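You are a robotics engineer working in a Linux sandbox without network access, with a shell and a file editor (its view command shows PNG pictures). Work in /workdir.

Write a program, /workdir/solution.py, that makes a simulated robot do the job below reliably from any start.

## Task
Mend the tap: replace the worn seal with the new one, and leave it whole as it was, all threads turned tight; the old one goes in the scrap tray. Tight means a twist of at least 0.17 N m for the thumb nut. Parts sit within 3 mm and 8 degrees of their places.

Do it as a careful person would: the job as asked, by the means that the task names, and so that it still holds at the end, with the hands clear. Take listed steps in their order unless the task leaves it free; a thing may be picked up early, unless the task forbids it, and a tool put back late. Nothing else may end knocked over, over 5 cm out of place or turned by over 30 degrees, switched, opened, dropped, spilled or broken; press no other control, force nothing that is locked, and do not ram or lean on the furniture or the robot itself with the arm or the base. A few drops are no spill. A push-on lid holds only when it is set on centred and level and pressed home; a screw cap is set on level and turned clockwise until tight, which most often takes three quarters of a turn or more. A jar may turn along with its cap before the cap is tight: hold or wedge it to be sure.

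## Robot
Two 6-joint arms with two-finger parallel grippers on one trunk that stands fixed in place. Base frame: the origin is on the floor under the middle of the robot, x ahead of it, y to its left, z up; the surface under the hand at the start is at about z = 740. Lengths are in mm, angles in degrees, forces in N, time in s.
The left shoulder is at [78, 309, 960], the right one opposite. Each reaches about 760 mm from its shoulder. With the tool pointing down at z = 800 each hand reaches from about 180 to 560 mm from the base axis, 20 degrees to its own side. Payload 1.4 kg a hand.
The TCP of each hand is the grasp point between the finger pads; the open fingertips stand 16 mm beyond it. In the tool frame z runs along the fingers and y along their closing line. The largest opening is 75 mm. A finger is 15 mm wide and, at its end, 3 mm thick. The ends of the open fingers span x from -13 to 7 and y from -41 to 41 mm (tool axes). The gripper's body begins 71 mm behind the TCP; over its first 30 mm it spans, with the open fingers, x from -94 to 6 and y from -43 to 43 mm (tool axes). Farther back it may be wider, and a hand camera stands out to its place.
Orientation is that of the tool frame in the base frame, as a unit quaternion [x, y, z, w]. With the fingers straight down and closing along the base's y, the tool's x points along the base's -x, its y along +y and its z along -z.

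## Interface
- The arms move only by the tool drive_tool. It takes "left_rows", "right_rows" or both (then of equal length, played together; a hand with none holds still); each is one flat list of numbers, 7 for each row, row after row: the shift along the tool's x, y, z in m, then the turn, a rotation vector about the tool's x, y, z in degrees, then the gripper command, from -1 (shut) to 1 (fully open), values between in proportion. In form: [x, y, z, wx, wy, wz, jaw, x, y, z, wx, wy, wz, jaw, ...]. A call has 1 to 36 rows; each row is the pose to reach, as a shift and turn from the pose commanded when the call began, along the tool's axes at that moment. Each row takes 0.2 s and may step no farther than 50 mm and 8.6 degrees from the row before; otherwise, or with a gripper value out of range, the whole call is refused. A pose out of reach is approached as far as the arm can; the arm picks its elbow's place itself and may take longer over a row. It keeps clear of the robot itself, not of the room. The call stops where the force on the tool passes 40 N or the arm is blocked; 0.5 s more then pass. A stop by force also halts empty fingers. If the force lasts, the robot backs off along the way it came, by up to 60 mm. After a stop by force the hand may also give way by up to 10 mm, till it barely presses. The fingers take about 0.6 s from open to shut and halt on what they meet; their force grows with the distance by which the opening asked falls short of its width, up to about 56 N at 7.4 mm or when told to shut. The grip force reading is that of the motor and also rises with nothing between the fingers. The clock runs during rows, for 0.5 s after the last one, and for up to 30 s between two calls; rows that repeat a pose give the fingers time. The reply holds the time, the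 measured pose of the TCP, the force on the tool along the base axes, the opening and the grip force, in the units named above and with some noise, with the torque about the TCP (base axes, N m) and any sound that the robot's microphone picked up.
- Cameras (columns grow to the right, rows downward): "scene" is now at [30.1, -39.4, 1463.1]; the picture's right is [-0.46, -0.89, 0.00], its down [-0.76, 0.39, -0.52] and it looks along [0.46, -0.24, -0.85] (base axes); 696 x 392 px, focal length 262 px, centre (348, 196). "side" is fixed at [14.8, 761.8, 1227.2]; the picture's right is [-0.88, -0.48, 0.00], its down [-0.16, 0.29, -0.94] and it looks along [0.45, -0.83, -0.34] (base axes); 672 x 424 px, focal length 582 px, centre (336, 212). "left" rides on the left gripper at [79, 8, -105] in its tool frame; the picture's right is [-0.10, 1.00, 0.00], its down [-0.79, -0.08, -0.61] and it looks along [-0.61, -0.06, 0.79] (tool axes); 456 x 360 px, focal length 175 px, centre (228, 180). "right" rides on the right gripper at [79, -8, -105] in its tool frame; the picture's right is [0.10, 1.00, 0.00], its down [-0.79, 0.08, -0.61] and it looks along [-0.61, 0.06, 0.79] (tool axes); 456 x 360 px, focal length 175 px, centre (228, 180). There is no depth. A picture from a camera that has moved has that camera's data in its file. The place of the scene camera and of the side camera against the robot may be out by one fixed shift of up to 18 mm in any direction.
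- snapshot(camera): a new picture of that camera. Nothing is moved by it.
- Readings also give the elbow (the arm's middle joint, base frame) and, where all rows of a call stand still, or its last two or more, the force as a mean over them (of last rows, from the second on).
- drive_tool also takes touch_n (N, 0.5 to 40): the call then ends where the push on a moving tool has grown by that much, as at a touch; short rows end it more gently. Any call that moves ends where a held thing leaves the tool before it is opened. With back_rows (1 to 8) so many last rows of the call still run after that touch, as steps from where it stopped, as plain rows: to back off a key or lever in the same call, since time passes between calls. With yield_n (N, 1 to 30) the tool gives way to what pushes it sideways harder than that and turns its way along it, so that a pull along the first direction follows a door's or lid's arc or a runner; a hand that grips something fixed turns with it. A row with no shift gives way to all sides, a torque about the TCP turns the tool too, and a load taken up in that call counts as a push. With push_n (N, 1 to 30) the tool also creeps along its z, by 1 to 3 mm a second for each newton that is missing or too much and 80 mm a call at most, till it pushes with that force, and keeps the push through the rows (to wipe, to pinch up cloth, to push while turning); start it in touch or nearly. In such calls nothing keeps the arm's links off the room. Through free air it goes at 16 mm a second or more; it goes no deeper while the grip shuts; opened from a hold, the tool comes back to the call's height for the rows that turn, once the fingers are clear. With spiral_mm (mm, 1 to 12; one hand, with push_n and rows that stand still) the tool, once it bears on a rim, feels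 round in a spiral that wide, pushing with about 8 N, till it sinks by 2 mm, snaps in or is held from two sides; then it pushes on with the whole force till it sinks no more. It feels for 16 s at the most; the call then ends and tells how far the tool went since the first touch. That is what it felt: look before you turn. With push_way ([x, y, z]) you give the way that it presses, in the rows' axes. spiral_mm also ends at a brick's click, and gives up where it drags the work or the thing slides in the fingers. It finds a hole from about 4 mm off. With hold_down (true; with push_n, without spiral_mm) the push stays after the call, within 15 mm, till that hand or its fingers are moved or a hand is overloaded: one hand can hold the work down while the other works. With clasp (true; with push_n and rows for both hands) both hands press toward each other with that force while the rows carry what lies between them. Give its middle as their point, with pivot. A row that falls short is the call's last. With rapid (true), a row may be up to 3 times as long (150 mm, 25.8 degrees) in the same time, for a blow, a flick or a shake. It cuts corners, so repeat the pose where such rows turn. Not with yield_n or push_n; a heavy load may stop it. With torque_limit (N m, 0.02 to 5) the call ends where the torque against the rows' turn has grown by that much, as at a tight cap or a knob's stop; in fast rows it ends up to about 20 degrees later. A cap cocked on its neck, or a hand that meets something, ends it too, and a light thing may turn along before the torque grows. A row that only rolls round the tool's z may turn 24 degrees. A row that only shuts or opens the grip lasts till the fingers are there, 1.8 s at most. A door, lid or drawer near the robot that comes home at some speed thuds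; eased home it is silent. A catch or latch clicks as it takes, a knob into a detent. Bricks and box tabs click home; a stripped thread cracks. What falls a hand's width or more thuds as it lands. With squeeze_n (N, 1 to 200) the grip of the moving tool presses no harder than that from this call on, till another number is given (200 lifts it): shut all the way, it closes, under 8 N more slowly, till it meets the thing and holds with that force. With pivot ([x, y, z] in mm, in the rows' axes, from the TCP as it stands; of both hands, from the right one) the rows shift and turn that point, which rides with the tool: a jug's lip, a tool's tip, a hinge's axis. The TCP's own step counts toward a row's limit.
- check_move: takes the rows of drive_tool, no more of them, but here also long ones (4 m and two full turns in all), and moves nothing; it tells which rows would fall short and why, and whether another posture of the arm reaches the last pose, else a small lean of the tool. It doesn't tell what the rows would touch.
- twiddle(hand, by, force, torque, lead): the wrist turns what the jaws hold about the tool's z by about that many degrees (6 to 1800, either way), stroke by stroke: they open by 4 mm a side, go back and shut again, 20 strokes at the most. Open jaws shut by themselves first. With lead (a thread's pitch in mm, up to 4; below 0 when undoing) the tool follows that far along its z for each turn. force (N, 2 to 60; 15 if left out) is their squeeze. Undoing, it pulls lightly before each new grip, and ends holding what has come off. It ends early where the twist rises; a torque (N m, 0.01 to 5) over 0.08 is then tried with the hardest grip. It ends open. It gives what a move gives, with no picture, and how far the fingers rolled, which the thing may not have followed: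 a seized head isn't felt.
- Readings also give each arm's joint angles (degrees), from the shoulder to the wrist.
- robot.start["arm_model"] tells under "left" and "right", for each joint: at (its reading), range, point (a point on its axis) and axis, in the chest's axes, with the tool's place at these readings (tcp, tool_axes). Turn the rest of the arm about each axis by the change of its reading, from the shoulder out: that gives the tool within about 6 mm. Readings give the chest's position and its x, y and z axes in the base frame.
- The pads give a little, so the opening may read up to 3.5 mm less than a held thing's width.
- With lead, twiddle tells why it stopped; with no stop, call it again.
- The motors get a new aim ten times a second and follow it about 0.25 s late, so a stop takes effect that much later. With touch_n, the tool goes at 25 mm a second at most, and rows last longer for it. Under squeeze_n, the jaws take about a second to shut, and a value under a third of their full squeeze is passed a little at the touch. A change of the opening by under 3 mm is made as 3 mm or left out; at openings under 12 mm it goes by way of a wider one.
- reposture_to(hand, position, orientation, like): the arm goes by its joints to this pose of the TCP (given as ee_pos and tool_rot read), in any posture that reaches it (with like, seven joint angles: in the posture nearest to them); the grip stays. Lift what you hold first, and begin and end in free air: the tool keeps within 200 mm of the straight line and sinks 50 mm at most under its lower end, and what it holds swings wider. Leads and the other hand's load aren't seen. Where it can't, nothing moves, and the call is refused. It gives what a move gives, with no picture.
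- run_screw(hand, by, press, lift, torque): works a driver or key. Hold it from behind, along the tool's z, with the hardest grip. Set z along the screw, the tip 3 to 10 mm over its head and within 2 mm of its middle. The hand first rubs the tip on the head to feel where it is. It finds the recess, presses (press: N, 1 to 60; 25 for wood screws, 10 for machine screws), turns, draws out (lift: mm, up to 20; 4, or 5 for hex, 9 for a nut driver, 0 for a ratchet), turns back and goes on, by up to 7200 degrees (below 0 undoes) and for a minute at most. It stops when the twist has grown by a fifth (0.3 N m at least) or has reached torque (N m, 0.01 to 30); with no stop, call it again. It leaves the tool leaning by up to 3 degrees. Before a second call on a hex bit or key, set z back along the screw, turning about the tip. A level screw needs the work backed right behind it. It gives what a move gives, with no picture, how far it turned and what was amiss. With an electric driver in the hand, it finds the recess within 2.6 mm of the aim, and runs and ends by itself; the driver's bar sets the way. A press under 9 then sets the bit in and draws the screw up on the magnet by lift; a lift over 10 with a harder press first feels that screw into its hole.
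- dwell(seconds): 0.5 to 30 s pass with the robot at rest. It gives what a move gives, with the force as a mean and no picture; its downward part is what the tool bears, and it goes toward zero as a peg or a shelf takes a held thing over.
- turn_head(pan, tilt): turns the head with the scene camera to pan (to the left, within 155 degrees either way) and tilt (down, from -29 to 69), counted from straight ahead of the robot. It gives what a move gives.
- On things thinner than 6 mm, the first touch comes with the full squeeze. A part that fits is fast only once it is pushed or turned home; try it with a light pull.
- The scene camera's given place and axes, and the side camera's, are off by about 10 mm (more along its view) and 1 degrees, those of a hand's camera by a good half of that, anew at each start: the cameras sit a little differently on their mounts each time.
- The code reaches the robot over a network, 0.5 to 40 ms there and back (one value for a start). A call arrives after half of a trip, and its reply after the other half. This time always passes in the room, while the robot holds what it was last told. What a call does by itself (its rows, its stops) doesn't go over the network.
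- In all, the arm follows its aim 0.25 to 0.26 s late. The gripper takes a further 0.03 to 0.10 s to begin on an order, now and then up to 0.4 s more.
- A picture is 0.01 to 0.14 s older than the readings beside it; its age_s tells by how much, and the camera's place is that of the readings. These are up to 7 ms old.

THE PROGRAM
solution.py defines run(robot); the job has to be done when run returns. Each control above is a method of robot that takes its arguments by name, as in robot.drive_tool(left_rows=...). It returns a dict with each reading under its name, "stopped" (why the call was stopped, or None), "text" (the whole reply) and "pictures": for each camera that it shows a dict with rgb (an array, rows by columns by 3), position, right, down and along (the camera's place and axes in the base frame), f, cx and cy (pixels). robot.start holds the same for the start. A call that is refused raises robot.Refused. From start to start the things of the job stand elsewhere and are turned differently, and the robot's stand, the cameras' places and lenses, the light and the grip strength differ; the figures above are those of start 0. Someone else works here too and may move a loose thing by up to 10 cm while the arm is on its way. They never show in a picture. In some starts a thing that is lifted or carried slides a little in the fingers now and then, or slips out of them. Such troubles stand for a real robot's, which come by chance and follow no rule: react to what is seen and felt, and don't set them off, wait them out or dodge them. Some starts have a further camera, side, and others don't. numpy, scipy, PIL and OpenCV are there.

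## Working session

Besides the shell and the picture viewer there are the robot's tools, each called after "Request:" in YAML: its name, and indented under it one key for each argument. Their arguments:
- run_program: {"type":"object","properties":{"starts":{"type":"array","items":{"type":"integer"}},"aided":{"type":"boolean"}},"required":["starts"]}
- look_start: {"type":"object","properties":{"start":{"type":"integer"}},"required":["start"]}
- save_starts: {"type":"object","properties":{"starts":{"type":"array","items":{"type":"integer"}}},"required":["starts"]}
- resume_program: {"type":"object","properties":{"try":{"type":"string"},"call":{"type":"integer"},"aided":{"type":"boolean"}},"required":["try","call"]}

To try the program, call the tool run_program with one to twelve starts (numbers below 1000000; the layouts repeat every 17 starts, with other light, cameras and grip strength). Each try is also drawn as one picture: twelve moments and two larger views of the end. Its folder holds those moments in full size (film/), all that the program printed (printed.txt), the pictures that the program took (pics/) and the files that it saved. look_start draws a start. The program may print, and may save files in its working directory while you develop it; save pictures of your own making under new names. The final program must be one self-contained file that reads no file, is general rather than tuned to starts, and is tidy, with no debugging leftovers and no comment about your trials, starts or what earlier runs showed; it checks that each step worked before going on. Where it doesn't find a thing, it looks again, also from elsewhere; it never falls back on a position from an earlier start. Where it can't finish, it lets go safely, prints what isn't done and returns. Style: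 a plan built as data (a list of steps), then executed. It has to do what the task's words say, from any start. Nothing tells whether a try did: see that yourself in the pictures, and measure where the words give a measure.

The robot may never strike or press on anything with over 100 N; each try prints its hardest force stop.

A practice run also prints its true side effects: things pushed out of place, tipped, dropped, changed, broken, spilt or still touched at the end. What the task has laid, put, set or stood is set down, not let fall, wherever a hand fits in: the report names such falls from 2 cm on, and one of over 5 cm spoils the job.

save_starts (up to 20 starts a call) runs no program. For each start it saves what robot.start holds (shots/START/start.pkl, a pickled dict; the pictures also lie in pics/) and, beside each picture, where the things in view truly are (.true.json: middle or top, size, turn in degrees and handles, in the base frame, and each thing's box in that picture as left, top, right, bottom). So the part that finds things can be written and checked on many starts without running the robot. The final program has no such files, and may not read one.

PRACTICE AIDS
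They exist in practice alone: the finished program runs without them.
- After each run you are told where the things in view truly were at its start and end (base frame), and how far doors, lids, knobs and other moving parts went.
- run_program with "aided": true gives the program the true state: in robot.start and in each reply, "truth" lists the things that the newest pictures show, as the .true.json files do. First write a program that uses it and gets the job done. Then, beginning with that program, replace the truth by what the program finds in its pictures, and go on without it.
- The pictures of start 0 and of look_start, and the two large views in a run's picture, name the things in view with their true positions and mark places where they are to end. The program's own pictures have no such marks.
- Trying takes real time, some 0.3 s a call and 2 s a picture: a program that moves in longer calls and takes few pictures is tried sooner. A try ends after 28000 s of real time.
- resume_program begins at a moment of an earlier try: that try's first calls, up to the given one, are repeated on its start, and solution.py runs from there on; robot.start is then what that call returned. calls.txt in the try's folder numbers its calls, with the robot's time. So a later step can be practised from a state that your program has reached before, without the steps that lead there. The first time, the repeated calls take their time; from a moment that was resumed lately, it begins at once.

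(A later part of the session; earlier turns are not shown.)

```bash
cd /workdir; cat src/e_rig.py
```

```text
# ---------------------------------------------------------------- what is known

@dataclass
class Kind:
    """How a sort of thing looks and how it is taken."""
    solids: list
    size: float  # its footprint in square mm
    turns: int  # after how many degrees it looks the same again; 0 if it is round
    tint: str = None  # the colour by which a small thing is picked out
    tips: tuple = ()  # the turns after which it can also come to lie
    topple: float = 40  # from how far off such a rest it falls into it
    point: tuple = (0, 0, 0)  # the point of it that comes between the pads
    pad: tuple = (0, 0, 0)  # the point of the hand that comes there
    floor: float = 2  # how far the fingertips stay above its underside
    sides: tuple = None  # the only headings from which it can be taken
    width: float = 0
    gape: float = 0
    squeeze: float = 200
    weight: float = 0
    play: float = 0.6  # how far off its middle it may sit in the tap
    sink: float = 2.5  # how far past its entry it goes without a push
    push: tuple = (3, 9)  # the least and the greatest force with which it is pressed home
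    loose: tuple = None  # how well its pose in the tap is known, if that helps to tell where a hand is
    parking: tuple = (-80, 130)  # where it is best put aside, on the left half of the board

    def __post_init__(self):
        self.points = np.vstack([solid.points for solid in self.solids])
        self.height = self.points[:, 2].max()

    def span(self, T):
        """How low and how high it reaches at a pose."""
        heights = apply(T, self.points)[:, 2]
        return heights.min(), heights.max()

    def lying(self, site, R):
        """Its pose when it lies over a point of its support, turned by R."""
        x, y, _ = R @ self.points.mean(0)
        return pose(site - np.array([x, y, self.span(pose(R=R))[0] - self.span(np.eye(4))[0]]), R)

    def hold(self, yaw, tilt, T=np.eye(4)):
        """The hand's pose in the thing's frame, when it takes the thing at T with its fingers closing level."""
        hand = hand_pose(apply(T, self.point), yaw, tilt) @ inv(pose(self.pad))
        lowest = apply(hand @ inv(PADS), [(x, 0, FINGERTIP) for x in FINGER[0][1:3]])[:, 2].min()
        return inv(T) @ raised(hand, max(0, self.span(T)[0] + self.floor - lowest))


SEAL_KIND = dict(tips=((0, 90, 0),), point=(0, 0, 5), pad=(1.7, 0, 7), floor=5.2, width=36, gape=52, squeeze=45,
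                 play=0, sink=-1, push=(18, 33))
KINDS = {
    'stand': Kind(STAND, 16500, 180),
    'tray': Kind(TRAY, 9000, 180),
    'nut': Kind(NUT, 450, 0, 'brass', tips=((0, 39, 0), (0, 90, 0), (0, 180, 0)), topple=19, point=(0, 0, 11),
                floor=2.5, width=24, gape=42, squeeze=45, weight=0.4, loose=(0.15, 0.15, 0.8, 0.3, 0.3, 0.01),
                parking=(-90, 175)),
    'flange': Kind(FLANGE, 5000, 180, tips=((0, 106, 0), (134, 0, 0)), point=(0, 0, 38), width=18, gape=42,
                   weight=3.0, loose=(0.5, 0.5, 0.15, 0.1, 0.1, 0.6), parking=(75, 140)),
    'body': Kind(BODY, 3200, 360, tips=((180, 0, 0),), point=(-5.5, 0, 18), sides=(90, -90), width=58, gape=WIDEST,
                 weight=3.6, parking=(0, 145)),
    'new seal': Kind(SEAL, 750, 0, 'white', **SEAL_KIND),
    'worn seal': Kind(SEAL, 750, 0, 'brass', **SEAL_KIND),
}
UPRIGHT = (0, 0, 0)
LOOSE_BOARD = (1.5, 1.5, 0.3, 0.05, 0.05, 0.05)
LOOSE_STAND = (0.1, 0.1, 0.1, 0.03, 0.03, 0.03)


class Part:
    """A loose thing. Its place is its pose in the frame of its holder: a hand, a part or (None) the board.

    home is its pose in the whole tap, entry the height at which it meets the studs or its seat.
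    """

    def __init__(self, name, kind, place, holder=None, home=None, entry=None):
        self.name, self.kind, self.solids = name, KINDS[kind], KINDS[kind].solids
        self.place, self.holder, self.home, self.entry = place, holder, home, entry

    @property
    def pose(self):
        return self.place if self.holder is None else self.holder.pose @ self.place

    @property
    def tipped(self):
        return lean_of(self.pose) > 25

    @property
    def gripped(self):
        return isinstance(self.holder, Arm) and self.holder.opening > self.kind.width - 8

    def put(self, T, holder):
        self.place, self.holder = T if holder is None else inv(holder.pose) @ T, holder


class Rig:
    """The arms, the parts, and a Kalman filter over the joints' reading errors, the board and the stand."""

    BOARD_AT, STAND_AT = slice(12, 16), slice(16, 19)

    def __init__(self, robot):
        self.robot = robot
        self.state = np.zeros(19)
        self.spread = np.diag(np.square(np.r_[np.tile([1.0, 2, 3, 3, 2, 2], 2), 12, 12, 10, 2, 1, 1, 0.5]))
        self.arms = self.left, self.right = Arm(self, 'left', 0), Arm(self, 'right', 1)
        self.stand = Part('stand', 'stand', np.eye(4))
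        self.tray = Part('tray', 'tray', None)
        parts = [self.stand, self.tray, Part('new seal', 'new seal', None, None, flat(0, 0, 46), 48.5)]
        parts += [Part(name, kind, home, self.stand, home, entry) for name, kind, home, entry in [
            ('worn seal', 'worn seal', flat(0, 0, 46), 48.5), ('body', 'body', flat(0, 0, 50), STUD_TOP),
            ('flange', 'flange', flat(0, 0, 84), STUD_TOP), ('left nut', 'nut', flat(*STUDS[0], 93), STUD_TOP),
            ('right nut', 'nut', flat(*STUDS[1], 93), STUD_TOP)]]
        self.parts = {part.name: part for part in parts}

    def believe(self, state):
        self.state = state
        x, y, yaw = state[self.STAND_AT]
        self.stand.place = flat(x, y, 0, yaw)

    @property
    def board(self):
        return flat(*self.state[self.BOARD_AT])

    def view(self, arm):
        """The board's pose in the frame of a hand's camera."""
        return arm.mount @ inv(arm.pose)

    def others(self, *but):
        return [part for part in self.parts.values() if part not in but and part.place is not None]

    def things(self, view, *but):
        """What may hide something in a picture."""
        return ([(part.solids, view @ part.pose) for part in self.others(*but)]
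                + [(fingers(arm.opening), view @ arm.pose) for arm in self.arms])

    def snapshot(self, camera):
        return Picture(self.robot.snapshot(camera=camera)['pictures'][camera])

    def sight(self, pic, arm, part, loose):
        """Correct the filter by the edges of a part or (None) the board, which may be off its place by loose."""
        def expected():
            return self.view(arm) if part is None else self.view(arm) @ part.pose

        guess, state, J = expected(), self.state, np.zeros((6, 19))
        for i in [*range(19)[arm.errors], *range(12, 19)]:
            self.believe(state + 0.01 * np.eye(19)[i])
            J[:, i] = gap(expected(), guess) / 0.01
        self.believe(state)
        spread = J @ self.spread @ J.T + spread_of(loose, self.view(arm))
        fit = best_fit(pic, BOARD if part is None else part.solids, guess, spread, self.things(self.view(arm), part))
        if fit.score > (0.5 if part in (None, self.stand) else 0.65):
            kalman = self.spread @ J.T @ np.linalg.inv(spread)
            for _ in range(3):
                self.believe(state + kalman @ (gap(fit.T, expected()) + J @ (self.state - state)))
            after = np.linalg.inv(np.linalg.inv(spread) + 0.3 * fit.gain)
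            self.spread = self.spread - kalman @ (spread - after) @ kalman.T
        return fit

    def look(self, arm):
        """Take a picture with a hand's camera and learn from it where the hand truly is."""
        pic = self.snapshot(arm.side)
        arm.read(arm.inverse(pic.read @ arm.mount_read, arm.q)[0])
        drift = np.minimum(0.03 * arm.travel, 0.8) + 0.1 * np.minimum(arm.travel + 0.5, 1.2)
        arm.travel = np.zeros(6)
        state, spread, trials = self.state, self.spread, []
        for doubt, shove, cost in (0, 0.1, 0), (0.7, 0.1, 0.02), (0.7, 5, 0.06):
            self.believe(state)
            self.spread = spread.copy()
            self.spread[arm.errors, arm.errors] += np.diag((doubt + drift) ** 2)
            self.spread[self.STAND_AT, self.STAND_AT] += np.diag([1, 1, 0.25]) * shove ** 2
            fits = [self.sight(pic, arm, None, LOOSE_BOARD), self.sight(pic, arm, self.stand, LOOSE_STAND)]
            score = sum(fit.score * fit.count for fit in fits) / max(sum(fit.count for fit in fits), 1)
            trials.append((score - cost, self.state, self.spread, fits))
            if score > 0.82:
                break
        pic.score, state, self.spread, pic.fits = max(trials, key=lambda trial: trial[0])
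        self.believe(state)
        for part in self.others():
            if part.holder is self.stand and part.kind.loose:
                self.sight(pic, arm, part, part.kind.loose)
        return pic

    def calibrate(self, arm, pic):
        """Find where the wide open fingers are in the camera's frame; gives the score."""
        spread = spread_of([3, 3, 3, 0.4, 0.4, 0.4], np.eye(3))
        shifts = itertools.product((0, -8, 8), (0, -6, 6), (0, -10, 10))
        fits = [Fit(pic, fingers(WIDEST), pose(shift) @ arm.mount_read, spread) for shift in shifts]
        best = max(fits, key=lambda fit: fit.score)
        best = Fit(pic, fingers(WIDEST), pose(best.T[:3, 3], arm.mount_read[:3, :3]), spread)
        if best.score > arm.mount_score - 0.05:
            arm.mount, arm.mount_score = best.T, best.score
            arm.travel += 10
        return best.score

    def locate(self, part, pic, view, guess, spread, method=best_fit):
        """Fit a part near a guess with this covariance, both in the board's frame; gives its pose and the score."""
        others = self.things(view, part, self.tray if part.holder is self.tray else None)
        fit = method(pic, part.solids, view @ guess, both(view) @ spread @ both(view).T, others)
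        T = inv(view) @ fit.T
        return T, fit.score * min(fit.count / 20, 1)

    def blots(self, pic, view, part=None):
        """What a picture shows beside the known things: on the board, or anywhere if the part sought is brass."""
        but = [other for other in self.parts.values() if part and part in (other, other.holder)]
        camera, size = inv(view), tuple(pic.size)
        rays = pic.ray(np.moveaxis(np.indices(size), 0, -1).swapaxes(0, 1)) @ camera[:3, :3].T
        P = camera[:2, 3] - rays[..., :2] * camera[2, 3] / np.minimum(rays[..., 2:], -1e-3)
        free = cv2.dilate(cover(pic, self.things(view, *but), size), np.ones((5, 5))) == 0
        telling = free & (np.abs(P) < (127, 347)).all(-1)
        if telling.sum() < 500:
            return []
        green = greenness(pic.image)
        filled = telling * np.clip(2 - 3 * green / np.median(green[telling]), 0, 1)
        if part and part.kind.tint == 'brass':
            alike = [(other.solids, view @ other.pose) for other in self.others(part) if other.kind.tint == 'brass']
            near = (np.abs(P + (50, 0)) < (210, 450)).all(-1) & ~cv2.dilate(cover(pic, alike, size), np.ones((5, 5))).view(bool)
            filled = np.maximum(filled, near * brassiness(pic.image))
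            telling = np.maximum(filled, near & free | telling)
        count, labels, stats, _ = cv2.connectedComponentsWithStats(np.uint8(filled > 0.5))
        blots = [Blot(pic, view, filled * cv2.dilate(np.uint8(labels == k), np.ones((3, 3))), telling)
                 for k in range(1, count) if stats[k, cv2.CC_STAT_AREA] > 12]
        return [blot for blot in blots if blot.area > 130]

    def search(self, part, pic, view, anyhow=False):
        """Look for a part that stands on the board, or lies anyhow; gives the score and its likeliest pose."""
        kind, relief, matches = part.kind, Relief(self.others(part), 0), []
        for blot in self.blots(pic, view, part):
            if not 0.2 * kind.size < blot.area < 3 * kind.size:
                continue
            levels = np.unique(relief.height) if anyhow and kind.tint else []
            sites = [blot.point(blot.filled, level + 8) - 8 * UP for level in levels]
            sites = [site for site in sites if abs(relief.room(site[None])) < 0.1] or [blot.point(blot.filled, 0)]
            for site, tip in itertools.product(sites, [UPRIGHT, *kind.tips * anyhow]):
                turns = 360 if norm(tip) % 180 else kind.turns
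                turned = [blot.match(kind, kind.lying(site, rot(yaw * UP) @ rot(tip))) for yaw in range(0, turns or 1, 15)]
                matches += [(*match, blot, turns) for match in sorted(turned, key=lambda match: -match[0])[:3]]
        best = 0.0, None
        for _, guess, blot, turns in sorted(matches, key=lambda match: -match[0])[:9]:
            doubt = 2 + 0.02 * np.sqrt(kind.size)
            spread = np.diag(np.square([doubt, doubt, 1, 0.2, 0.2, 7 if turns else 0.01]))
            T, score = self.locate(part, pic, view, guess, spread, Fit)
            score = (score + 2 * blot.match(kind, T, 0)[0]) / 3 - 0.02 * (turns > kind.turns)
            if score > best[0] and (kind.solids is not SEAL or tinted(pic, part, view @ T)):
                best = score, nudge(guess, gap(T, guess) * (1, 1, 0, 0, 0, 1))
        return best


def tinted(pic, part, T):
    """Whether a seal at T in the camera's frame has its colour."""
    ring = np.c_[disc(0.38 * part.kind.width), np.full(32, part.kind.height)]
    red, green, blue = np.median(pic.sample(pic.project(apply(T, ring))[None])[0], 0)
    return (red > 1.35 * blue) == (part.kind.tint == 'brass') and red > 0.75 * green and red > 35
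```

```bash
cd /workdir; cat src/f_hands.py
```

```text
# ---------------------------------------------------------------- taking and putting

CARRY = 118.0  # the height at which a part clears the studs
SWINGS = np.array([0, 15, -15, 30, -30, 45, -45, 60, -60, 75, -75])


class Lost(Trouble):
    """A part is not where it was believed to be."""

    def __init__(self, part):
        super().__init__(f'the {part.name} is not where it was')
        self.part = part


class Hands(Rig):
    """Finding, taking, carrying and setting down."""

    # ---- finding

    def resting(self, arm):
        return hand_pose((290, arm.sign * 380, 970), 0, 10)

    def rest(self, arm):
        self.travel(arm, inv(self.board) @ self.resting(arm))

    def overview(self, pan=0, tilt=50):
        """A picture of the head camera, and the board's pose in that camera's frame."""
        self.robot.turn_head(pan=pan, tilt=tilt)
        pic = self.snapshot('scene')
        rows, columns = np.nonzero((greenness(pic.image) > 0.25) & (pic.image[..., 1] > 1.1 * pic.image[..., 2]))
        rays = pic.ray(np.c_[columns, rows]) @ pic.read[:3, :3].T
        P = pic.read[:2, 3] + rays[:, :2] * (BENCH - pic.read[2, 3]) / np.minimum(rays[:, 2:], -0.01)
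        P = P[(P[:, 0] > 100) & (norm(P) < 1000)]
        if len(P) < 3000:
            raise Trouble('the board is not in sight')
        P = P[(np.abs(P - np.median(P, 0)) < (220, 520)).all(1)]
        view = inv(pic.read) @ flat(*np.percentile(P, (1, 99), 0).mean(0), BENCH)
        fit = Fit(pic, BOARD, view, spread_of([20, 30, 12, 1, 1, 3], view))
        if fit.score < 0.5:
            raise Trouble('the board is not recognised')
        return pic, fit.T

    def find(self, part, pic, view):
        """Look in a picture for a part that stands on the board; gives whether it is there."""
        T, score = self.search(part, pic, view)
        if score < 0.58:
            return False
        yaw = wrapped(2 * yaw_of(T)) / 2 if part.kind.turns == 180 else yaw_of(T)
        part.put(flat(*T[:2, 3], 0, yaw), None)
        if part is self.stand:
            self.state[self.STAND_AT] = *T[:2, 3], yaw
            self.spread[self.STAND_AT] = self.spread[:, self.STAND_AT] = 0
            self.spread[self.STAND_AT, self.STAND_AT] = np.diag([4, 2, 1])
        return True

    def find_fallen(self, part, pic, view):
        """Look whether a part has fallen into its place in the tap, or into the tray."""
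        if part.home is None:
            return False
        for holder, place, doubt in (self.stand, part.home, (0.5, 0.5, 4)), (self.tray, flat(0, 0, TRAY_FLOOR), (12, 15, 1)):
            part.holder, part.place = holder, place
            T, score = self.locate(part, pic, view, part.pose, np.diag(np.square([*doubt, 0.2, 0.2, 0.2])))
            if score > 0.75:
                part.put(flat(*T[:3, 3], yaw_of(T)), holder)
                return True
        part.holder = part.place = None
        return False

    def seek(self, part):
        """Look for a part everywhere: with the head, then with each hand from several places."""
        for arm in self.arms:
            self.rest(arm)
        if self.find(part, *self.overview()):
            return
        for arm in self.arms:
            for x, y, yaw in ((-60, 110, -30), (-70, 190, 0), (-70, 270, 0), (-90, 40, 0)):
                hand = hand_pose((x, arm.sign * y, 170), arm.sign * yaw, 15)
                if arm.reaches(hand) and self.load_of(arm) is None:
                    self.travel(arm, hand, WIDEST)
                    pic = self.look(arm)
                    if self.find(part, pic, self.view(arm)) or self.find_fallen(part, pic, self.view(arm)):
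                        return
            self.rest(arm)
        raise Trouble(f'the {part.name} is nowhere to be seen')

    def observe(self, part, arm, doubt):
        """Look at a part that is not in the hand; gives how far it is from where it was believed to be."""
        pic, before = self.look(arm), part.pose
        if pic.score < 0.45:
            raise Lost(self.stand)
        doubt, height = (0.3 + part.kind.play, 1.5) if part.holder is self.stand else (doubt, 0.5)
        spread = np.diag(np.square([doubt, doubt, height, 0.2, 0.2, doubt if part.kind.turns else 0.01]))
        T, score = self.locate(part, pic, self.view(arm), before, spread)
        if score >= (0.55 if part.holder is None else 0.4):
            part.put(flat(*T[:3, 3], yaw_of(T)), part.holder)
        elif part.holder is not self.stand and not self.find(part, pic, self.view(arm)):
            raise Lost(part)
        return norm(gap(part.pose, before)[[0, 1, 5]])

    def inspect(self, part, z=None):
        """See how a part lies in the fingers; z is the height of its underside, where it rests on something."""
        arm = part.holder
        self.check_hold(part)
        pic, fits = self.look(arm), []
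        for doubt, cost in (0.3 if z is None else 1.5, 0), (2.5, 0.05), (6.0, 0.1):
            spread = spread_of([doubt, 0.6, doubt, 0.6, 1.5 * doubt + 0.3, 0.6], arm.pose)
            spread[5, 5] += doubt ** 2 if part.kind.turns else 0
            lever = np.eye(6)
            lever[:3, 3:] = np.radians(np.cross(np.eye(3), part.pose[:3, 3] - arm.pose[:3, 3])).T
            spread, guess = lever @ spread @ lever.T, part.pose
            if z is not None:
                gain = spread[2] / (spread[2, 2] + 0.1)
                guess, spread = nudge(guess, gain * (z - guess[2, 3])), spread - np.outer(gain, spread[2])
            T, score = self.locate(part, pic, self.view(arm), guess, spread)
            fits.append((score - cost, T))
            if score > 0.8:
                break
        score, T = max(fits, key=lambda fit: fit[0])
        if score > 0.55:
            part.put(T, arm)

    def check_hold(self, part):
        if not part.gripped:
            raise Lost(part)

    # ---- planning

    def holds(self, part, goals, tilts):
        """The ways to take a part where it is, the easiest first: an arm, and its hand's pose in the part's frame."""
        T, kind, options = part.pose, part.kind, []
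        relief, cloud = Relief(self.others(part), 6), hand_cloud(kind.gape)
        for arm in filter(goals.get, goals):
            ahead, far = arm.heading(T) - yaw_of(T), max(norm(arm.offset(T)), norm(arm.offset(goals[arm][0])))
            for yaw, tilt in itertools.product(kind.sides or ahead + SWINGS, tilts):
                effort = abs(tilt - 20) / 10 + abs(wrapped(yaw - ahead)) / 40 + far / 40
                options.append((effort, arm, kind.hold(yaw, tilt)))
        for _, arm, hold in sorted(options, key=lambda option: option[0]):
            if self.workable(arm, T, hold, relief, cloud):
                yield arm, hold

    def workable(self, arm, T, hold, relief, cloud, swing=100):
        """Whether the open hand has room round a part at T, and reaches it there and high above it."""
        hand = T @ hold
        return (abs(wrapped(yaw_of(hand) - arm.heading(hand))) < swing and relief.room(apply(hand, cloud)) > 0.5
                and arm.reaches(hand, raised(hand, CARRY - T[2, 3])))

    def spots(self, part, near):
        """Free places on the board for a part, the best first."""
        points = np.vstack([solid.points[::4] for solid in part.solids])
        tight, wide = (Relief(self.others(part), margin) for margin in (18, 40))
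        options = []
        for x, y in itertools.product(range(-90, 91, 15), range(-315, 316, 15)):
            for yaw in (0, 90, -90) if part.kind.turns else (0,):
                P = apply(flat(x, y, 0, yaw), points)
                if (np.abs(P[:, :2]) < (112, 332)).all() and not tight.under(P).any():
                    crowding = 120 * np.mean(wide.under(P) > 0)
                    options.append((norm(np.subtract((x, y), near)) + crowding + abs(yaw) / 3, (x, y, 0, yaw)))
        return [flat(*spot) for _, spot in sorted(options)]

    def fitting(self, part, arm, hold, goals, relief, swing=100, yaws=None):
        """The first of the goals at which a part in this hold can be put; a round part is turned to suit the hand."""
        cloud = hand_cloud(part.kind.gape)
        for goal in goals:
            turns = np.array(yaws or arm.heading(goal) + SWINGS) - yaw_of(goal @ hold)
            for turn in [0] if part.kind.turns else turns:
                if self.workable(arm, goal @ flat(0, 0, 0, turn), hold, relief, cloud, swing):
                    return goal @ flat(0, 0, 0, turn)
        return None

    def plan(self, part, goals, tilts=range(10, 41, 5), yaws=None, ignore=None):
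        """An arm, a hold and a goal for moving a part, or None; goals holds the poses to choose from for each arm."""
        relief = Relief(self.others(part, ignore), 6)
        holds = list(itertools.islice(self.holds(part, goals, tilts), 40))
        for swing, (arm, hold) in itertools.product((65, 100), holds):
            goal = self.fitting(part, arm, hold, goals[arm], relief, swing, yaws)
            if goal is not None:
                return arm, hold, goal
        return None

    # ---- moving

    def load_of(self, arm):
        return next((part for part in self.parts.values() if part.holder is arm), None)

    def travel(self, arm, goal, jaw=None):
        """Go up, across and down to a pose, high enough to clear all that stands on the board."""
        start, load = arm.pose, self.load_of(arm)
        if norm(gap(goal, start)) < 15 and jaw is None:
            return arm.move(goal, step=8)
        cloud = np.vstack([hand_cloud(max(arm.opening, jaw or 0))]
                          + [apply(load.place, solid.points) for solid in (load.solids if load else [])])
        aside = hand_pose((-90, arm.sign * 150, 0), -20 * arm.sign, 25)
        for margin, vias in itertools.product((12, 6), ([], [aside])):
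            relief = Relief(self.others(load), margin)
            for z in np.arange(min(start[2, 3], goal[2, 3]), 240, 10):
                way = [raised(T, max(0, z - T[2, 3])) for T in (start, *vias, goal)]
                if all(relief.room(apply(T, cloud)) > 0.7 * margin for T in [way[0], *between(way, 10, 5)]):
                    try:
                        arm.legs([*way, goal], 25, 10)
                    except Trouble:
                        break
                    if z > start[2, 3] + 1:
                        arm.move(way[0], step=15)
                    return arm.move(*way[1:], *[goal][:int(z > goal[2, 3] + 1)], jaw=jaw)
        raise Trouble(f'the {arm.side} hand finds no free way')

    def call_up(self, arm):
        """Send the other hand out of the way."""
        other = self.right if arm is self.left else self.left
        if norm(gap(self.board @ other.pose, self.resting(other))[:3]) > 50:
            self.rest(other)

    def take(self, part, arm, hold):
        """Take hold of a part and lift it free; gives False, with nothing touched, if it is found to have moved."""
        kind = part.kind
        self.call_up(arm)
        self.travel(arm, raised(part.pose @ hold, kind.height - hold[2, 3] + 28), kind.gape)
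        if self.observe(part, arm, 6) > 15:
            return False
        arm.move(raised(part.pose @ hold, kind.height - hold[2, 3] + 14), step=10)
        if self.observe(part, arm, 2) > 8:
            return False
        arm.settle(raised(part.pose @ hold, kind.height - hold[2, 3] + 14), 2.5, 3)
        arm.move(raised(part.pose @ hold, 4), step=6, free=False)
        if self.observe(part, arm, 2) > 8:
            return False
        arm.settle(arm.swung(part.pose @ hold, 4), 1.0, 1.5)
        arm.settle(part.pose @ hold, 1.5, 0.9, tries=3)
        arm.grip(0, squeeze_n=kind.squeeze)
        if abs(arm.opening - kind.width + 2) > 5:
            raise Trouble(f'the fingers missed the {part.name}')
        mounted, z = part.holder is self.stand, part.pose[2, 3]
        part.put(part.pose, arm)
        part.place[1, 3] -= apply(part.place, kind.point)[1]
        self.inspect(part, z)
        self.lift(part, part.entry + 10 if mounted else z + 20)
        return True

    def lift(self, part, z):
        """Draw a held part straight up to a height, pulling harder while it stays."""
        arm = part.holder
        goal = raised(arm.pose, z - part.pose[2, 3])
        for pull in (0, 2, 4, 7, 10):
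            arm.load = part.kind.weight + pull
            arm.move(goal, step=4, free=False)
            self.check_hold(part)
            if part.pose[2, 3] > z - 7:
                arm.load = part.kind.weight
                return arm.move(raised(goal, 4), step=4)
        raise Trouble(f'the {part.name} does not come free')

    def release(self, part, holder, z):
        """Let go of a part that rests at the height z, and rise off it."""
        arm, T = part.holder, part.pose
        arm.load = 0.0
        arm.grip(part.kind.gape)
        part.put(flat(*T[:2, 3], z, yaw_of(T)), holder)
        arm.move(raised(arm.pose, z + part.kind.height + 18 - arm.pose[2, 3]), step=8)

    def set_down(self, part, goal, holder=None):
        """Carry a held part to a level pose, lower it till it rests and let go."""
        arm = part.holder
        self.inspect(part)
        self.travel(arm, raised(goal, 20) @ inv(part.place))
        self.inspect(part)
        arm.move(raised(goal, 5) @ inv(part.place), step=5, free=False)
        arm.load = 0.0
        arm.move(raised(goal, -2.5) @ inv(part.place), step=2.5, free=False)
        self.check_hold(part)
        self.release(part, holder, goal[2, 3])
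        self.observe(part, arm, 4)

    def withdraw(self, arm):
        """Raise a hand clear of the work, with the part that it holds if that is free."""
        part = self.load_of(arm)
        if part is not None:
            try:
                self.check_hold(part)
                return self.lift(part, max(CARRY, part.pose[2, 3]))
            except Lost:
                part.holder = part.place = None
            except Trouble:
                self.release(part, self.stand, part.pose[2, 3])
        arm.load = 0.0
        if arm.jaw == 0 and arm.opening > 5:
            arm.grip(min(arm.opening + 12, WIDEST))
        if arm.pose[2, 3] < 150:
            arm.move(raised(arm.pose, 160 - arm.pose[2, 3]), step=10)
```

```bash
cd /workdir; cat src/g_job.py
```

```text
# ---------------------------------------------------------------- the job

BENCH = 752.0  # about the height of the board's top, which is then measured
TRAY_FLOOR = 4.0
PITCH = 1.0
THREAD_START = 99.2  # the height at which a nut begins to grip its thread
NUT_GAPE = 34.0
TWIST = 0.33  # N m; the 0.17 that is asked, and room for the joints' friction in the reading


class Thread:
    """Turning a nut on its stud, a quarter turn at a stroke, with the hand of that side."""

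    def __init__(self, rig, nut):
        self.rig, self.nut = rig, nut
        self.arm = rig.left if nut.home[1, 3] > 0 else rig.right
        self.low, self.high = (-75, 15) if self.arm is rig.left else (-15, 75)
        self.yaw = self.tilt = self.hold = None
        self.bend = np.zeros(6)  # how the joints' reading errors change for each degree of a stroke
        self.idle = []  # the twist read while the nut runs freely

    @property
    def height(self):
        return self.nut.place[2, 3]

    def choose_tilt(self):
        """Lean the hand as little as its reach allows."""
        for self.tilt in range(20, 46, 2):
            self.hold = self.nut.kind.hold(0, self.tilt)
            if self.arm.reaches(*(self.hand(yaw, z) for yaw in np.linspace(self.low, self.high, 3) for z in (93, 125))):
                return
        raise Trouble(f'the {self.nut.name} is out of reach')

    def hand(self, yaw, z=None):
        """The hand's pose on the nut, when that is at height z."""
        return self.rig.stand.pose @ flat(*self.nut.home[:2, 3], self.height if z is None else z, yaw) @ self.hold

    def measure(self, doubt=0.7):
        """Look where the hand is, and how high the nut is on its stud."""
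        rig, nut = self.rig, self.nut
        pic = rig.look(self.arm)
        if pic.score < 0.45:
            raise Lost(rig.stand)
        spread = np.diag(np.square([0.3, 0.3, doubt, 0.1, 0.1, 0.01]))
        T, score = rig.locate(nut, pic, rig.view(self.arm), nut.pose, spread)
        if score > 0.5:
            nut.place = flat(*nut.home[:2, 3], T[2, 3])

    def centre(self, yaw):
        """Turn the open fingers to a yaw and bring them evenly round the nut."""
        if yaw != self.yaw:
            self.turn(yaw, NUT_GAPE)
        self.measure()
        self.arm.settle(self.hand(yaw), 1.5, 1.5, 4)

    def approach(self, first, last):
        """Bring the open fingers round the nut, and learn the arm's errors along a stroke."""
        self.choose_tilt()
        self.yaw = last
        self.rig.call_up(self.arm)
        self.rig.travel(self.arm, raised(self.hand(last), 28), NUT_GAPE)
        self.measure(2.0)
        self.arm.settle(raised(self.hand(last), 22), 2.0, 4)
        self.arm.move(self.hand(last), step=6, free=False)
        self.centre(last)
        error = self.arm.error.copy()
        self.centre(first)
        self.bend = (self.arm.error - error) / (first - last)

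    def turn(self, yaw, jaw, **options):
        """Set the fingers, then turn the hand about the stud to a yaw; shut fingers aim a little low."""
        arm, path = self.arm, [self.arm.q]
        for step in np.linspace(self.yaw, yaw, int(abs(yaw - self.yaw) / 11.3) + 2)[1:]:
            q = arm.must_reach(raised(self.hand(step), -1.0 * (jaw == 0)), path[-1])
            path.append(q - self.bend * (step - self.yaw))
        arm.follow([path[1:]], jaw, free=jaw > 0, rapid=True, **options)
        self.rig.state[arm.errors] += self.bend * (yaw - self.yaw)
        self.yaw = yaw

    def stroke(self, first, last, squeeze):
        """Turn the nut, taking a new grip unless the hand is at the first yaw."""
        if self.yaw != first:
            self.turn(first, NUT_GAPE)
            self.arm.settle(self.hand(first), 2.2, 1.8, 6, tries=3)
        self.turn(last, 0, squeeze_n=squeeze)
        if self.arm.opening < self.nut.kind.width - 6:
            raise Lost(self.nut)
        self.nut.place[2, 3] = np.clip(self.height + PITCH * (last - first) / 360, self.nut.home[2, 3], THREAD_START)

    def pull(self):
        """Pull lightly at the nut; gives whether it came off."""
        arm, before = self.arm, self.arm.pose
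        for arm.load in (0.4, 2.5, 5.0):
            arm.move(raised(before, 14), step=5, free=False)
            if gap(arm.pose, before)[2] > 8:
                self.nut.put(arm.pose @ inv(before) @ self.nut.pose, arm)
                arm.load = self.nut.kind.weight
                return True
        arm.load = 0.0
        arm.move(raised(before, -1), step=5, free=False)
        return False

    def undo(self):
        """Turn the nut off; it ends in the fingers."""
        self.approach(self.low, self.high)
        for count in range(1, 45):
            self.stroke(self.low, self.high, 200)
            lifted = gap(self.arm.pose, self.hand(self.high))[2] > 3.5
            if (lifted or self.height > THREAD_START - 0.1) and self.pull():
                return
            if count % 7 == 0:
                self.centre(self.low)
        raise Trouble(f'the {self.nut.name} does not come off')

    def start(self):
        """Give a held nut, which has just been set on its stud, its first turn."""
        nut, arm = self.nut, self.arm
        hold = inv(nut.place)
        self.hold, self.yaw = flat(0, 0, 0, -yaw_of(hold)) @ hold, self.high
        arm.load = 0.0
        nut.place, nut.holder = flat(*nut.home[:2, 3], THREAD_START), self.rig.stand
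        self.stroke(self.high, self.low, nut.kind.squeeze)
        self.hold = nut.kind.hold(0, self.tilt)
        self.centre(self.high)

    def run_down(self):
        """Run the nut down with a light grip, which slips once it is seated."""
        for count in range(1, 50):
            self.stroke(self.high, self.low, 25)
            self.idle.append(self.arm.torque[2])
            if count % 7 == 0 or self.height < self.nut.home[2, 3] + 0.1:
                self.centre(self.high)
                if self.height < self.nut.home[2, 3] + 0.5 or self.idle[-1] > np.median(self.idle) + 0.15:
                    return
        raise Trouble(f'the {self.nut.name} does not run down')

    def tighten(self):
        """Turn the nut with the hardest grip, a little at a time, till the twist is there."""
        for _ in range(10):
            for yaw in np.arange(self.high - 7.5, self.low - 1, -7.5):
                self.turn(yaw, 0, squeeze_n=200)
                if self.arm.torque[2] > np.median(self.idle) + TWIST:
                    return
            self.centre(self.high)
        raise Trouble(f'the {self.nut.name} does not get tight')

    def leave(self):
        """Let go, check that the nut is down on the flange, and rise off it."""
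        self.arm.grip(NUT_GAPE)
        self.measure()
        self.arm.move(raised(self.arm.pose, 35), step=8)
        if self.height > self.nut.home[2, 3] + 2:
            raise Trouble(f'the {self.nut.name} is not down on the flange')


class Mender(Hands):
    """The steps of the job. Each may be begun again after trouble, and goes on from what is known by then."""

    def __init__(self, robot):
        super().__init__(robot)
        self.threads = {part: Thread(self, part) for part in self.parts.values() if part.kind is KINDS['nut']}

    def survey(self, _):
        for arm in self.arms:
            arm.reset(self.resting(arm))
        pic, view = self.overview()
        board = pic.read @ view
        self.state[self.BOARD_AT] = *board[:3, 3], yaw_of(board)
        if not self.find(self.stand, pic, view):
            raise Trouble('the tap is not in sight')
        unseen = [part for part in (self.tray, self.parts['new seal']) if not self.find(part, pic, view)]
        for arm in (self.right, self.left):
            self.call_up(arm)
            for place in (-100, arm.sign * 190, 100), (-75, arm.sign * 160, 50):
                arm.move(hand_pose(place, 0, 10), step=30, turn=8)
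                self.calibrate(arm, self.snapshot(arm.side))
                self.look(arm)
        for part in unseen:
            self.seek(part)

    def parking(self, part):
        x, y = part.kind.parking
        return {arm: self.spots(part, (x, y * arm.sign))[:25] for arm in self.arms}

    def put_aside(self, part):
        """Set a held part on a free place of the board."""
        arm = part.holder
        goal = self.fitting(part, arm, inv(part.place), self.parking(part)[arm], Relief(self.others(part), 6, -6))
        if goal is None:
            raise Trouble(f'there is no room for the {part.name}')
        self.set_down(part, goal)

    def fetch(self, part, goals, **options):
        """Take a part in such a way that it can be put at one of the goals; gives that goal, or None."""
        for _ in range(4):
            plan = self.plan(part, goals(), **options)
            if plan is None:
                return None
            if self.take(part, *plan[:2]):
                return plan[2]
        raise Lost(part)

    def bring(self, part, goals, **options):
        """Fetch a part for its goal; where no hand can do that, it is first put where one can."""
        goal = self.fetch(part, goals, **options)
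        if goal is None:
            place, holder, stops = part.place, part.holder, []
            for spot in self.spots(part, (-80, -self.board[1, 3]))[:60:3]:
                part.put(spot, None)
                stops += [spot] * (len(stops) < 5 and self.plan(part, goals(), **options) is not None)
            part.place, part.holder = place, holder
            stop = self.fetch(part, lambda: dict.fromkeys(self.arms, stops))
            if stop is not None:
                self.set_down(part, stop)
                goal = self.fetch(part, goals, **options)
        if goal is None:
            raise Trouble(f'the {part.name} is out of reach')
        return goal

    def insert(self, part, goal):
        """Set a held part on the studs or its seat, turned as at the goal; gives the hand's pose for each height."""
        arm, turns = part.holder, part.kind.turns or 1
        yaw = turns * round(yaw_of(inv(self.stand.pose) @ goal) / turns)

        def hand(z, shift=(0, 0)):
            return self.stand.pose @ flat(*(part.home[:2, 3] + shift), z, yaw) @ inv(part.place)

        self.inspect(part)
        self.travel(arm, hand(part.entry + 14))
        for attempt in range(10):
            shift = 0.4 * attempt ** 0.7 * np.array([np.cos(2.4 * attempt), np.sin(2.4 * attempt)])
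            for _ in range(3):
                self.inspect(part)
                before = arm.pose
                aim = arm.swung(hand(part.entry, shift), 4)
                aimed = arm.settle(aim, 0.7, 2.0, 0.6 if part.kind.turns else 4, part.place[:3, 3])
                if aimed and norm(gap(arm.pose, before)[:3]) < 4:
                    break
            arm.dip(part.pose[2, 3] - part.entry + 6)
            self.inspect(part)
            if part.pose[2, 3] < part.entry - part.kind.sink:
                return hand
            arm.move(arm.swung(arm.pose, 6), step=4, free=False)
        raise Trouble(f'the {part.name} does not go on')

    def seated(self, part):
        return part.holder is self.stand and part.place[2, 3] < part.home[2, 3] + 1.3 + 2.5 * part.kind.play

    # ---- the steps

    def unscrew(self, nut):
        if nut.holder is self.stand:
            self.threads[nut].undo()
            self.put_aside(nut)

    def take_off(self, part):
        if part.holder is self.stand:
            goal = self.fetch(part, lambda: self.parking(part))
            if goal is None:
                raise Trouble(f'there is no room for the {part.name}')
            self.set_down(part, goal)

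    def scrap(self, part):
        if part.holder is not self.tray:
            goal = self.bring(part, lambda: dict.fromkeys(self.arms, [raised(self.tray.pose, TRAY_FLOOR)]),
                              tilts=range(10, 31, 5), ignore=self.tray)
            arm, goal = part.holder, inv(self.tray.pose) @ goal
            self.travel(arm, raised(self.tray.pose @ goal, 45) @ inv(part.place))
            self.observe(self.tray, arm, 5)
            self.set_down(part, self.tray.pose @ goal, self.tray)

    def mount(self, part):
        if self.seated(part):
            return
        homes = [part.home @ flat(0, 0, 0, yaw) for yaw in range(0, 360, part.kind.turns or 360)]
        goal = self.bring(part, lambda: dict.fromkeys(self.arms, [self.stand.pose @ home for home in homes]))
        arm = part.holder
        hand, home = self.insert(part, goal), part.home[2, 3]
        arm.move(hand(home + 2), step=3, free=False)
        for arm.load in np.arange(0, -1.4 * part.kind.push, -3.0):
            arm.move(hand(home - 2), step=2, free=False)
            if arm.force[2] > part.kind.push:
                break
        self.check_hold(part)
        if part.pose[2, 3] > home + 8:
            raise Trouble(f'the {part.name} jams')
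        part.put(hand(home) @ part.place, arm)
        self.release(part, self.stand, home + 0.7)
        self.observe(part, arm, 1)
        if not self.seated(part):
            raise Trouble(f'the {part.name} does not go home')

    def screw(self, nut):
        thread = self.threads[nut]
        if nut.holder is self.stand:
            thread.approach(thread.high, thread.low)
        else:
            thread.choose_tilt()
            goal = self.bring(nut, lambda: {thread.arm: [self.stand.pose @ nut.home]}, tilts=[thread.tilt],
                              yaws=[yaw_of(self.stand.pose) + thread.high], ignore=self.parts['flange'])
            self.insert(nut, goal)
            thread.start()
        thread.run_down()
        thread.tighten()
        thread.leave()

    def stand_clear(self, _):
        for arm in self.arms:
            self.rest(arm)

    # ---- trouble

    def recover(self, trouble):
        """Get both hands clear and empty, and find again what has been lost."""
        missing = {trouble.part} if isinstance(trouble, Lost) else set()
        for arm in self.arms:
            self.withdraw(arm)
        for part in self.parts.values():
            if part in missing or part.place is None:
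                self.seek(part)
        for part in filter(None, map(self.load_of, self.arms)):
            self.put_aside(part)

    def attempt(self, action, name):
        """Do a step of the plan, beginning it again after trouble."""
        trouble = None
        for _ in range(5):
            try:
                if trouble:
                    self.recover(trouble)
                return getattr(self, action)(self.parts.get(name))
            except (Trouble, self.robot.Refused) as caught:
                trouble = caught
                print(f'{action} {name}: {trouble}')
        raise trouble


PLAN = [
    ('survey', None),
    ('unscrew', 'left nut'),
    ('unscrew', 'right nut'),
    ('take_off', 'flange'),
    ('take_off', 'body'),
    ('scrap', 'worn seal'),
    ('mount', 'new seal'),
    ('mount', 'body'),
    ('mount', 'flange'),
    ('screw', 'left nut'),
    ('screw', 'right nut'),
    ('stand_clear', None),
]


def run(robot):
    mender = Mender(robot)
    for action, name in PLAN:
        mender.attempt(action, name)
```

```bash
cd /workdir; cat dev/hooks.py dev/lim.py dev/sum.sh dev/t15.py dev/t16.py build.sh dev/ed.py; ls runs
```

```text
# ======== dev hooks
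import pickle, time, base64, traceback
np.set_printoptions(suppress=True, linewidth=220, precision=2)
LOG, RAW = [], []
class Spy:
    def __init__(s, robot): s.r = robot; s.start = robot.start; s.Refused = robot.Refused; s.last = robot.start; s.truth = robot.start.get('truth'); s.n = 0; s.time = robot.start.get('time', 0)
    def __getattr__(s, name):
        f = getattr(s.r, name)
        def call(**kw):
            r = f(**kw); s.n += 1
            if name != 'snapshot': s.last = r; s.time = r.get('time', s.time)
            if 'truth' in r: s.truth = r['truth']
            if r.get('stopped'): print('   STOPPED', s.n, r['stopped'])
            for l in r['text'].split('\n'):
                if name != 'snapshot' and not l.startswith(('time', 'left', 'right', 'chest', 'head', 'stop')): print('   TEXT', s.n, l)
            return r
        return call
def say(rig, *a): print(f'[{rig.robot.n} {rig.robot.time:.0f}s]', *a)
TRUE = {'left nut': 'thumb nut', 'right nut': 'thumb nut', 'flange': 'nozzle flange', 'body': 'valve body', 'stand': 'tap stand', 'tray': 'scrap tray'}
def true_of(rig, part, T):
    c = [t for t in rig.robot.truth or [] if t['name'] == TRUE.get(part.name, part.name)]
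    b = [t for t in (rig.robot.truth or []) + (rig.robot.start.get('truth') or []) if t['name'] == 'green parts board']
    if not c or not b or T is None: return ''
    mid = {'body': (-5.5, -16, 17), 'flange': (0, 0, 29), 'stand': (0, 0, 52), 'tray': (0, 0, 14)}.get(part.name, (0, 0, 8 if 'nut' in part.name else 6))
    d = min(((np.array(t['centre']) - b[0]['centre'] - (0, 0, 6) - apply(T, mid), t) for t in c), key=lambda x: norm(x[0]))
    return f"true-est {d[0].round(1)} yaw {d[1]['yaw'] + 90:.0f} tilt {d[1]['tilt']}"
def wrap(cls, name, after):
    f = getattr(cls, name)
    def g(self, *a, **k):
        pre = self.pose if isinstance(self, Arm) else a[0].pose if a and isinstance(a[0], Arm) else None
        n0 = getattr(self, 'robot', None) and self.robot.n
        r = f(self, *a, **k); after(self, r, pre, n0, *a, **k); return r
    setattr(cls, name, g)
def keep(rig, side, pic, view, tag):
    arm = getattr(rig, side, rig.left)
    LOG.append(dict(tag=tag, n=rig.robot.n, side=side, rgb=pic.rgb, read=pic.read, focal=pic.focal, centre=pic.centre, view=view, mount=arm.mount, opening=arm.opening, q=arm.q.copy(), state=rig.state.copy(),
                    parts={k: p.pose.copy() for k, p in rig.parts.items() if p.place is not None}, truth=rig.robot.truth, hands={a.side: (a.pose, a.opening) for a in (rig.left, rig.right)}))
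def on_look(rig, pic, pre, n0, arm):
    keep(rig, arm.side, pic, rig.view(arm), STEP[0])
    say(rig, f'look#{len(LOG) - 1}', arm.side[0], 'jump', gap(arm.pose, pre)[:3].round(1), [(round(float(f.score), 2), f.count) for f in pic.fits], 'stand', rig.state[16:].round(1))
def on_locate(rig, r, pre, n0, part, pic, view, guess, spread, *m):
    if sys._getframe(2).f_code.co_name == 'search': return
    T, score = r
    if LOG and LOG[-1]['rgb'] is pic.rgb: LOG[-1]['parts'][part.name] = T
    say(rig, '  ', part.name, T[:3, 3].round(1), rotvec(T).round(1), 'moved', gap(T, guess)[:3].round(1), 'score', round(score, 2), true_of(rig, part, T))
def on_search(rig, r, pre, n0, part, pic, view): say(rig, 'SEARCH', part.name, r[0] is not None and r[0][:3, 3].round(1), round(r[1], 2), true_of(rig, part, r[0]))
def on_settle(arm, r, pre, n0, goal, within, height, yaw=2, point=(0, 0, 0), **k):
    o = pose(point); arm.robot.n > n0 and say(arm.rig, '   settle', r, arm.robot.n - n0, 'from', gap(pre @ o, goal @ o)[:3].round(1), 'to', gap(arm.pose @ o, goal @ o).round(1))
def on_move(arm, r, pre, n0, *poses, **k): say(arm.rig, '   move', arm.side[0], poses[-1][:3, 3].round(0), 'miss', gap(arm.pose, poses[-1]).round(1), 'F', arm.force, 'load', arm.load)
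def on_send(arm, r, pre, n0, commands, jaw=None, **o):
    if arm.robot.time > globals().get('LIMIT', 2200): raise SystemError('too long')
    RAW.append(dict(side=arm.side, n=arm.robot.n, cmds=np.array(commands), q=arm.q.copy(), way=arm.way.copy(), force=arm.force, torque=arm.torque, opening=arm.opening, trail=arm.trail.copy(), load=arm.load, pose=arm.pose))
def on_play(th, r, pre, n0, yaw, jaw, **o):
    a = th.arm; say(th.rig, '   stroke' if jaw == 0 else '   back', gap(a.pose, th.hand(yaw)).round(1), a.opening, a.robot.last[a.side + '_grip_force'], 'Tz', a.torque[2], 'z', round(th.nut.place[2, 3], 1), 'yaw', yaw)
def on_plan(rig, r, pre, n0, part, *a, **k): say(rig, 'PLAN', part.name, r and (r[0].side, 'yaw', round(yaw_of(part.pose @ r[1])), 'tilt', round(180 - lean_of(r[1])), 'goal', r[2][:3, 3], round(yaw_of(r[2])), 'hand yaw', round(yaw_of(r[2] @ r[1]))))
import sys
STEP = ['']
wrap(Rig, 'look', on_look); wrap(Rig, 'locate', on_locate); wrap(Rig, 'search', on_search); wrap(Arm, 'settle', on_settle); wrap(Arm, 'move', on_move); wrap(Arm, 'send', on_send); wrap(Thread, 'turn', on_play); wrap(Hands, 'plan', on_plan); wrap(Mender, 'recover', lambda rig, r, pre, n0, t: say(rig, 'RECOVERED', t))
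wrap(Arm, 'grip', lambda arm, r, pre, n0, jaw, **k: say(arm.rig, '   grip', jaw, arm.opening, arm.robot.last[arm.side + '_grip_force'], 'shift', gap(arm.pose, pre)[:3].round(1)))
wrap(Arm, 'dip', lambda arm, r, pre, n0, d: say(arm.rig, '   DIP', round(d, 1), gap(arm.pose, pre).round(1), 'F', arm.force))
wrap(Rig, 'calibrate', lambda rig, f, pre, n0, arm, pic: (keep(rig, arm.side, pic, rig.view(arm), 'cal'), say(rig, 'mount', gap(inv(arm.mount_read) @ arm.mount, np.eye(4)), round(f, 2))))
wrap(Hands, 'overview', lambda rig, r, pre, n0, *a, **k: (keep(rig, 'scene', r[0], r[1], 'overview'), say(rig, 'overview', (r[0].read @ r[1])[:3, 3], rotvec(r[0].read @ r[1]))))
def checkpoint(rig, k):
    S = dict(k=k, state=rig.state, spread=rig.spread, n=rig.robot.n, arms={a.side: {k: v for k, v in vars(a).items() if k not in ('rig', 'robot')} for a in (rig.left, rig.right)},
             threads={p.name: {k: v for k, v in vars(t).items() if k not in ('rig', 'nut', 'arm')} for p, t in rig.threads.items()},
             parts={k: dict(place=p.place, holder=p.holder and (getattr(p.holder, 'side', None) or p.holder.name)) for k, p in rig.parts.items()}, start={k: v for k, v in rig.robot.start.items()if k != 'pictures'})
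    pickle.dump(S, open(f'ck_{k}.pkl', 'wb'))
def restore(spy):
    S = pickle.loads(base64.b64decode(BLOB)); Arm0 = Arm.__init__
    def init(a, rig, side, index): vars(a).update(S['arms'][side]); a.rig, a.robot = rig, rig.robot
    Arm.__init__ = init; spy.start = S['start']; rig = Mender(spy); spy.n = S['n']; rig.spread = S['spread']; rig.believe(S['state'])
    for k, d in S['parts'].items():
        if k != 'stand': rig.parts[k].place, rig.parts[k].holder = d['place'], d['holder'] and getattr(rig, d['holder'])
    for p, t in rig.threads.items(): vars(t).update(S['threads'][p.name])
    return rig, S['k']
def run(robot):
    spy = Spy(robot); t0 = time.time()
    rig, first = restore(spy) if 'BLOB' in globals() else (Mender(spy), 0)
    try:
        for k, (action, name) in list(enumerate(PLAN))[first:globals().get('LAST', 99)]:
            checkpoint(rig, k); STEP[0] = f'{action} {name}'; say(rig, '=====', k, action, name, 'real', round(time.time() - t0))
            rig.attempt(action, name) if hasattr(rig, 'attempt') else getattr(rig, action)(rig.parts.get(name))
        checkpoint(rig, k + 1)
        if 'extra' in globals(): extra(rig)
    except Exception: print(traceback.format_exc()[-700:])
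    finally:
        pickle.dump(LOG, open('log.pkl', 'wb')); pickle.dump(RAW, open('raw.pkl', 'wb')); say(rig, 'END real', round(time.time() - t0)); print(' ' * 3000 + '.')
LIMIT=1800
#!/bin/bash
# sum.sh NNN : troubles, dips and times per start
for d in /workdir/runs/$1_start*; do echo "== $(basename $d) $(grep END $d/printed.txt | cut -c1-40) dips: $(awk '/=====/{if(n)printf "%d ",n; n=0} /DIP/{n++} END{if(n)printf "%d",n}' $d/printed.txt)"; grep -n -E "TEXT [0-9]+ [^s]|^(survey|unscrew|take_off|scrap|mount|screw|stand_clear|check|Not done|\w*Error|Trouble|Lost)" $d/printed.txt | cut -c1-${2:-130} | head -${3:-9}; done
# t15.py : rest hypotheses on logged pictures
from load import *
import time
class R:
    def __init__(s, start): s.start = start
def rig_of(e, k):
    m = Mender(R(pickle.load(open(f"/workdir/shots/{k % 17}/start.pkl", 'rb'))))
    m.believe(e['state'].copy())
    for a in m.arms:
        T, a.opening = e['hands'][a.side]; a.q = a.joints(T)
        if a.side == e['side']: a.q, a.mount = e['q'].copy(), e['mount']
        if a.q is None: a.q = a.joints(inv(m.board) @ m.resting(a))
    for name, p in m.parts.items():
        if name == 'stand': continue
        T = e['parts'].get(name); p.holder, p.place = None, T
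        if T is not None and p.home is not None and norm((inv(m.stand.pose) @ T - p.home)[:2, 3]) < 3 and T[2, 3] > 40: p.put(T, m.stand)
    return m
def by_tip(m, part, pic, view):
    out = []; kind = part.kind; tips = kind.tips; L = sys.modules['load']
    for tip in (UPRIGHT, *tips):
        L.UPRIGHT = tip; kind.tips = (); s, T = m.search(part, pic, view, True)
        out.append(f'{norm(tip):.0f}:{s:.2f}@{apply(T, (0, 0, 8)).round(0) if s else ""}')
    kind.tips = tips; L.UPRIGHT = (0, 0, 0)
    return out
if __name__ == '__main__':
  for run, name, idx in (('22_44', 'right nut', [109, 111, 110]), ('20_33', 'right nut', [25, 28, 29, 30]), ('22_43', 'right nut', [128, 129]), ('22_35', 'left nut', None), ('22_46', 'right nut', None), ('22_50', 'left nut', None), ('22_41', 'left nut', None)):
    log = getlog(run)
    idx = idx or [i for i, e in enumerate(log) if e['tag'] == 'screw ' + name][:2]
    for i in idx:
        e = log[i]; m = rig_of(e, int(run[3:])); t0 = time.time(); p = m.parts[name]
        print(run, i, e['side'], 'blots', [(b.point(b.filled, 8)[:2].round(0), round(b.area)) for b in m.blots(topic(e), e['view'], p)], '\n    ', *by_tip(m, p, topic(e), e['view']), f'{time.time() - t0:.1f}s')
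from load import *
ims = []
for k in (34, 35, 36, 37, 38, 41, 42, 43, 44, 45, 46, 50):
    e = getlog(f'22_{k}')[0]; im = e['rgb']; h, w = im.shape[:2]; c = topic(e).project(apply(e['view'], (0, 0, 0))).astype(int)
    x0, y0 = np.clip(c[0] - 220, 0, w - 440), np.clip(c[1] - 150, 0, h - 280)
    im = np.ascontiguousarray(im[y0:y0 + 280, x0:x0 + 440]); cv2.putText(im, str(k), (4, 14), cv2.FONT_HERSHEY_SIMPLEX, 0.5, (255, 255, 0), 1); ims.append(im)
grid(ims, 3)
#!/bin/bash
# usage: build.sh extra files...
cd /workdir; cat src/[a-z]_*.py "$@" > solution.py; python3 -m py_compile solution.py
def sub(path, old, new, count=1):
    s = open(path).read()
    assert s.count(old) >= 1, (path, old)
    open(path, 'w').write(s.replace(old, new, count))
def block(path, start, end, new):
    s = open(path).read()
    a = s.index(start); b = s.index(end, a + 1) if end else len(s)
    open(path, 'w').write(s[:a] + new + s[b:])
A, B, C, D, E, F, G = ('/workdir/src/' + n + '.py' for n in ('a_geo', 'b_shapes', 'c_vision', 'd_arm', 'e_rig', 'f_hands', 'g_job'))
H = '/workdir/dev/hooks.py'
002_start0
003_start16
004_start10
005_start10
006_start10
007_start11
008_start16
009_start16
010_start3
010_start7
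011_start0
011_start9
012_start0
013_start0
014_start0
015_start0
016_start0
016_start1
016_start9
017_start2
017_start3
018_start10
018_start2
018_start3
018_start4
018_start5
018_start7
019_start3
019_start9
020_start17
020_start18
020_start20
020_start24
020_start25
020_start26
020_start28
020_start33
021_start24
022_start34
022_start35
022_start36
022_start37
022_start38
022_start41
022_start42
022_start43
022_start44
022_start45
022_start46
022_start50
```

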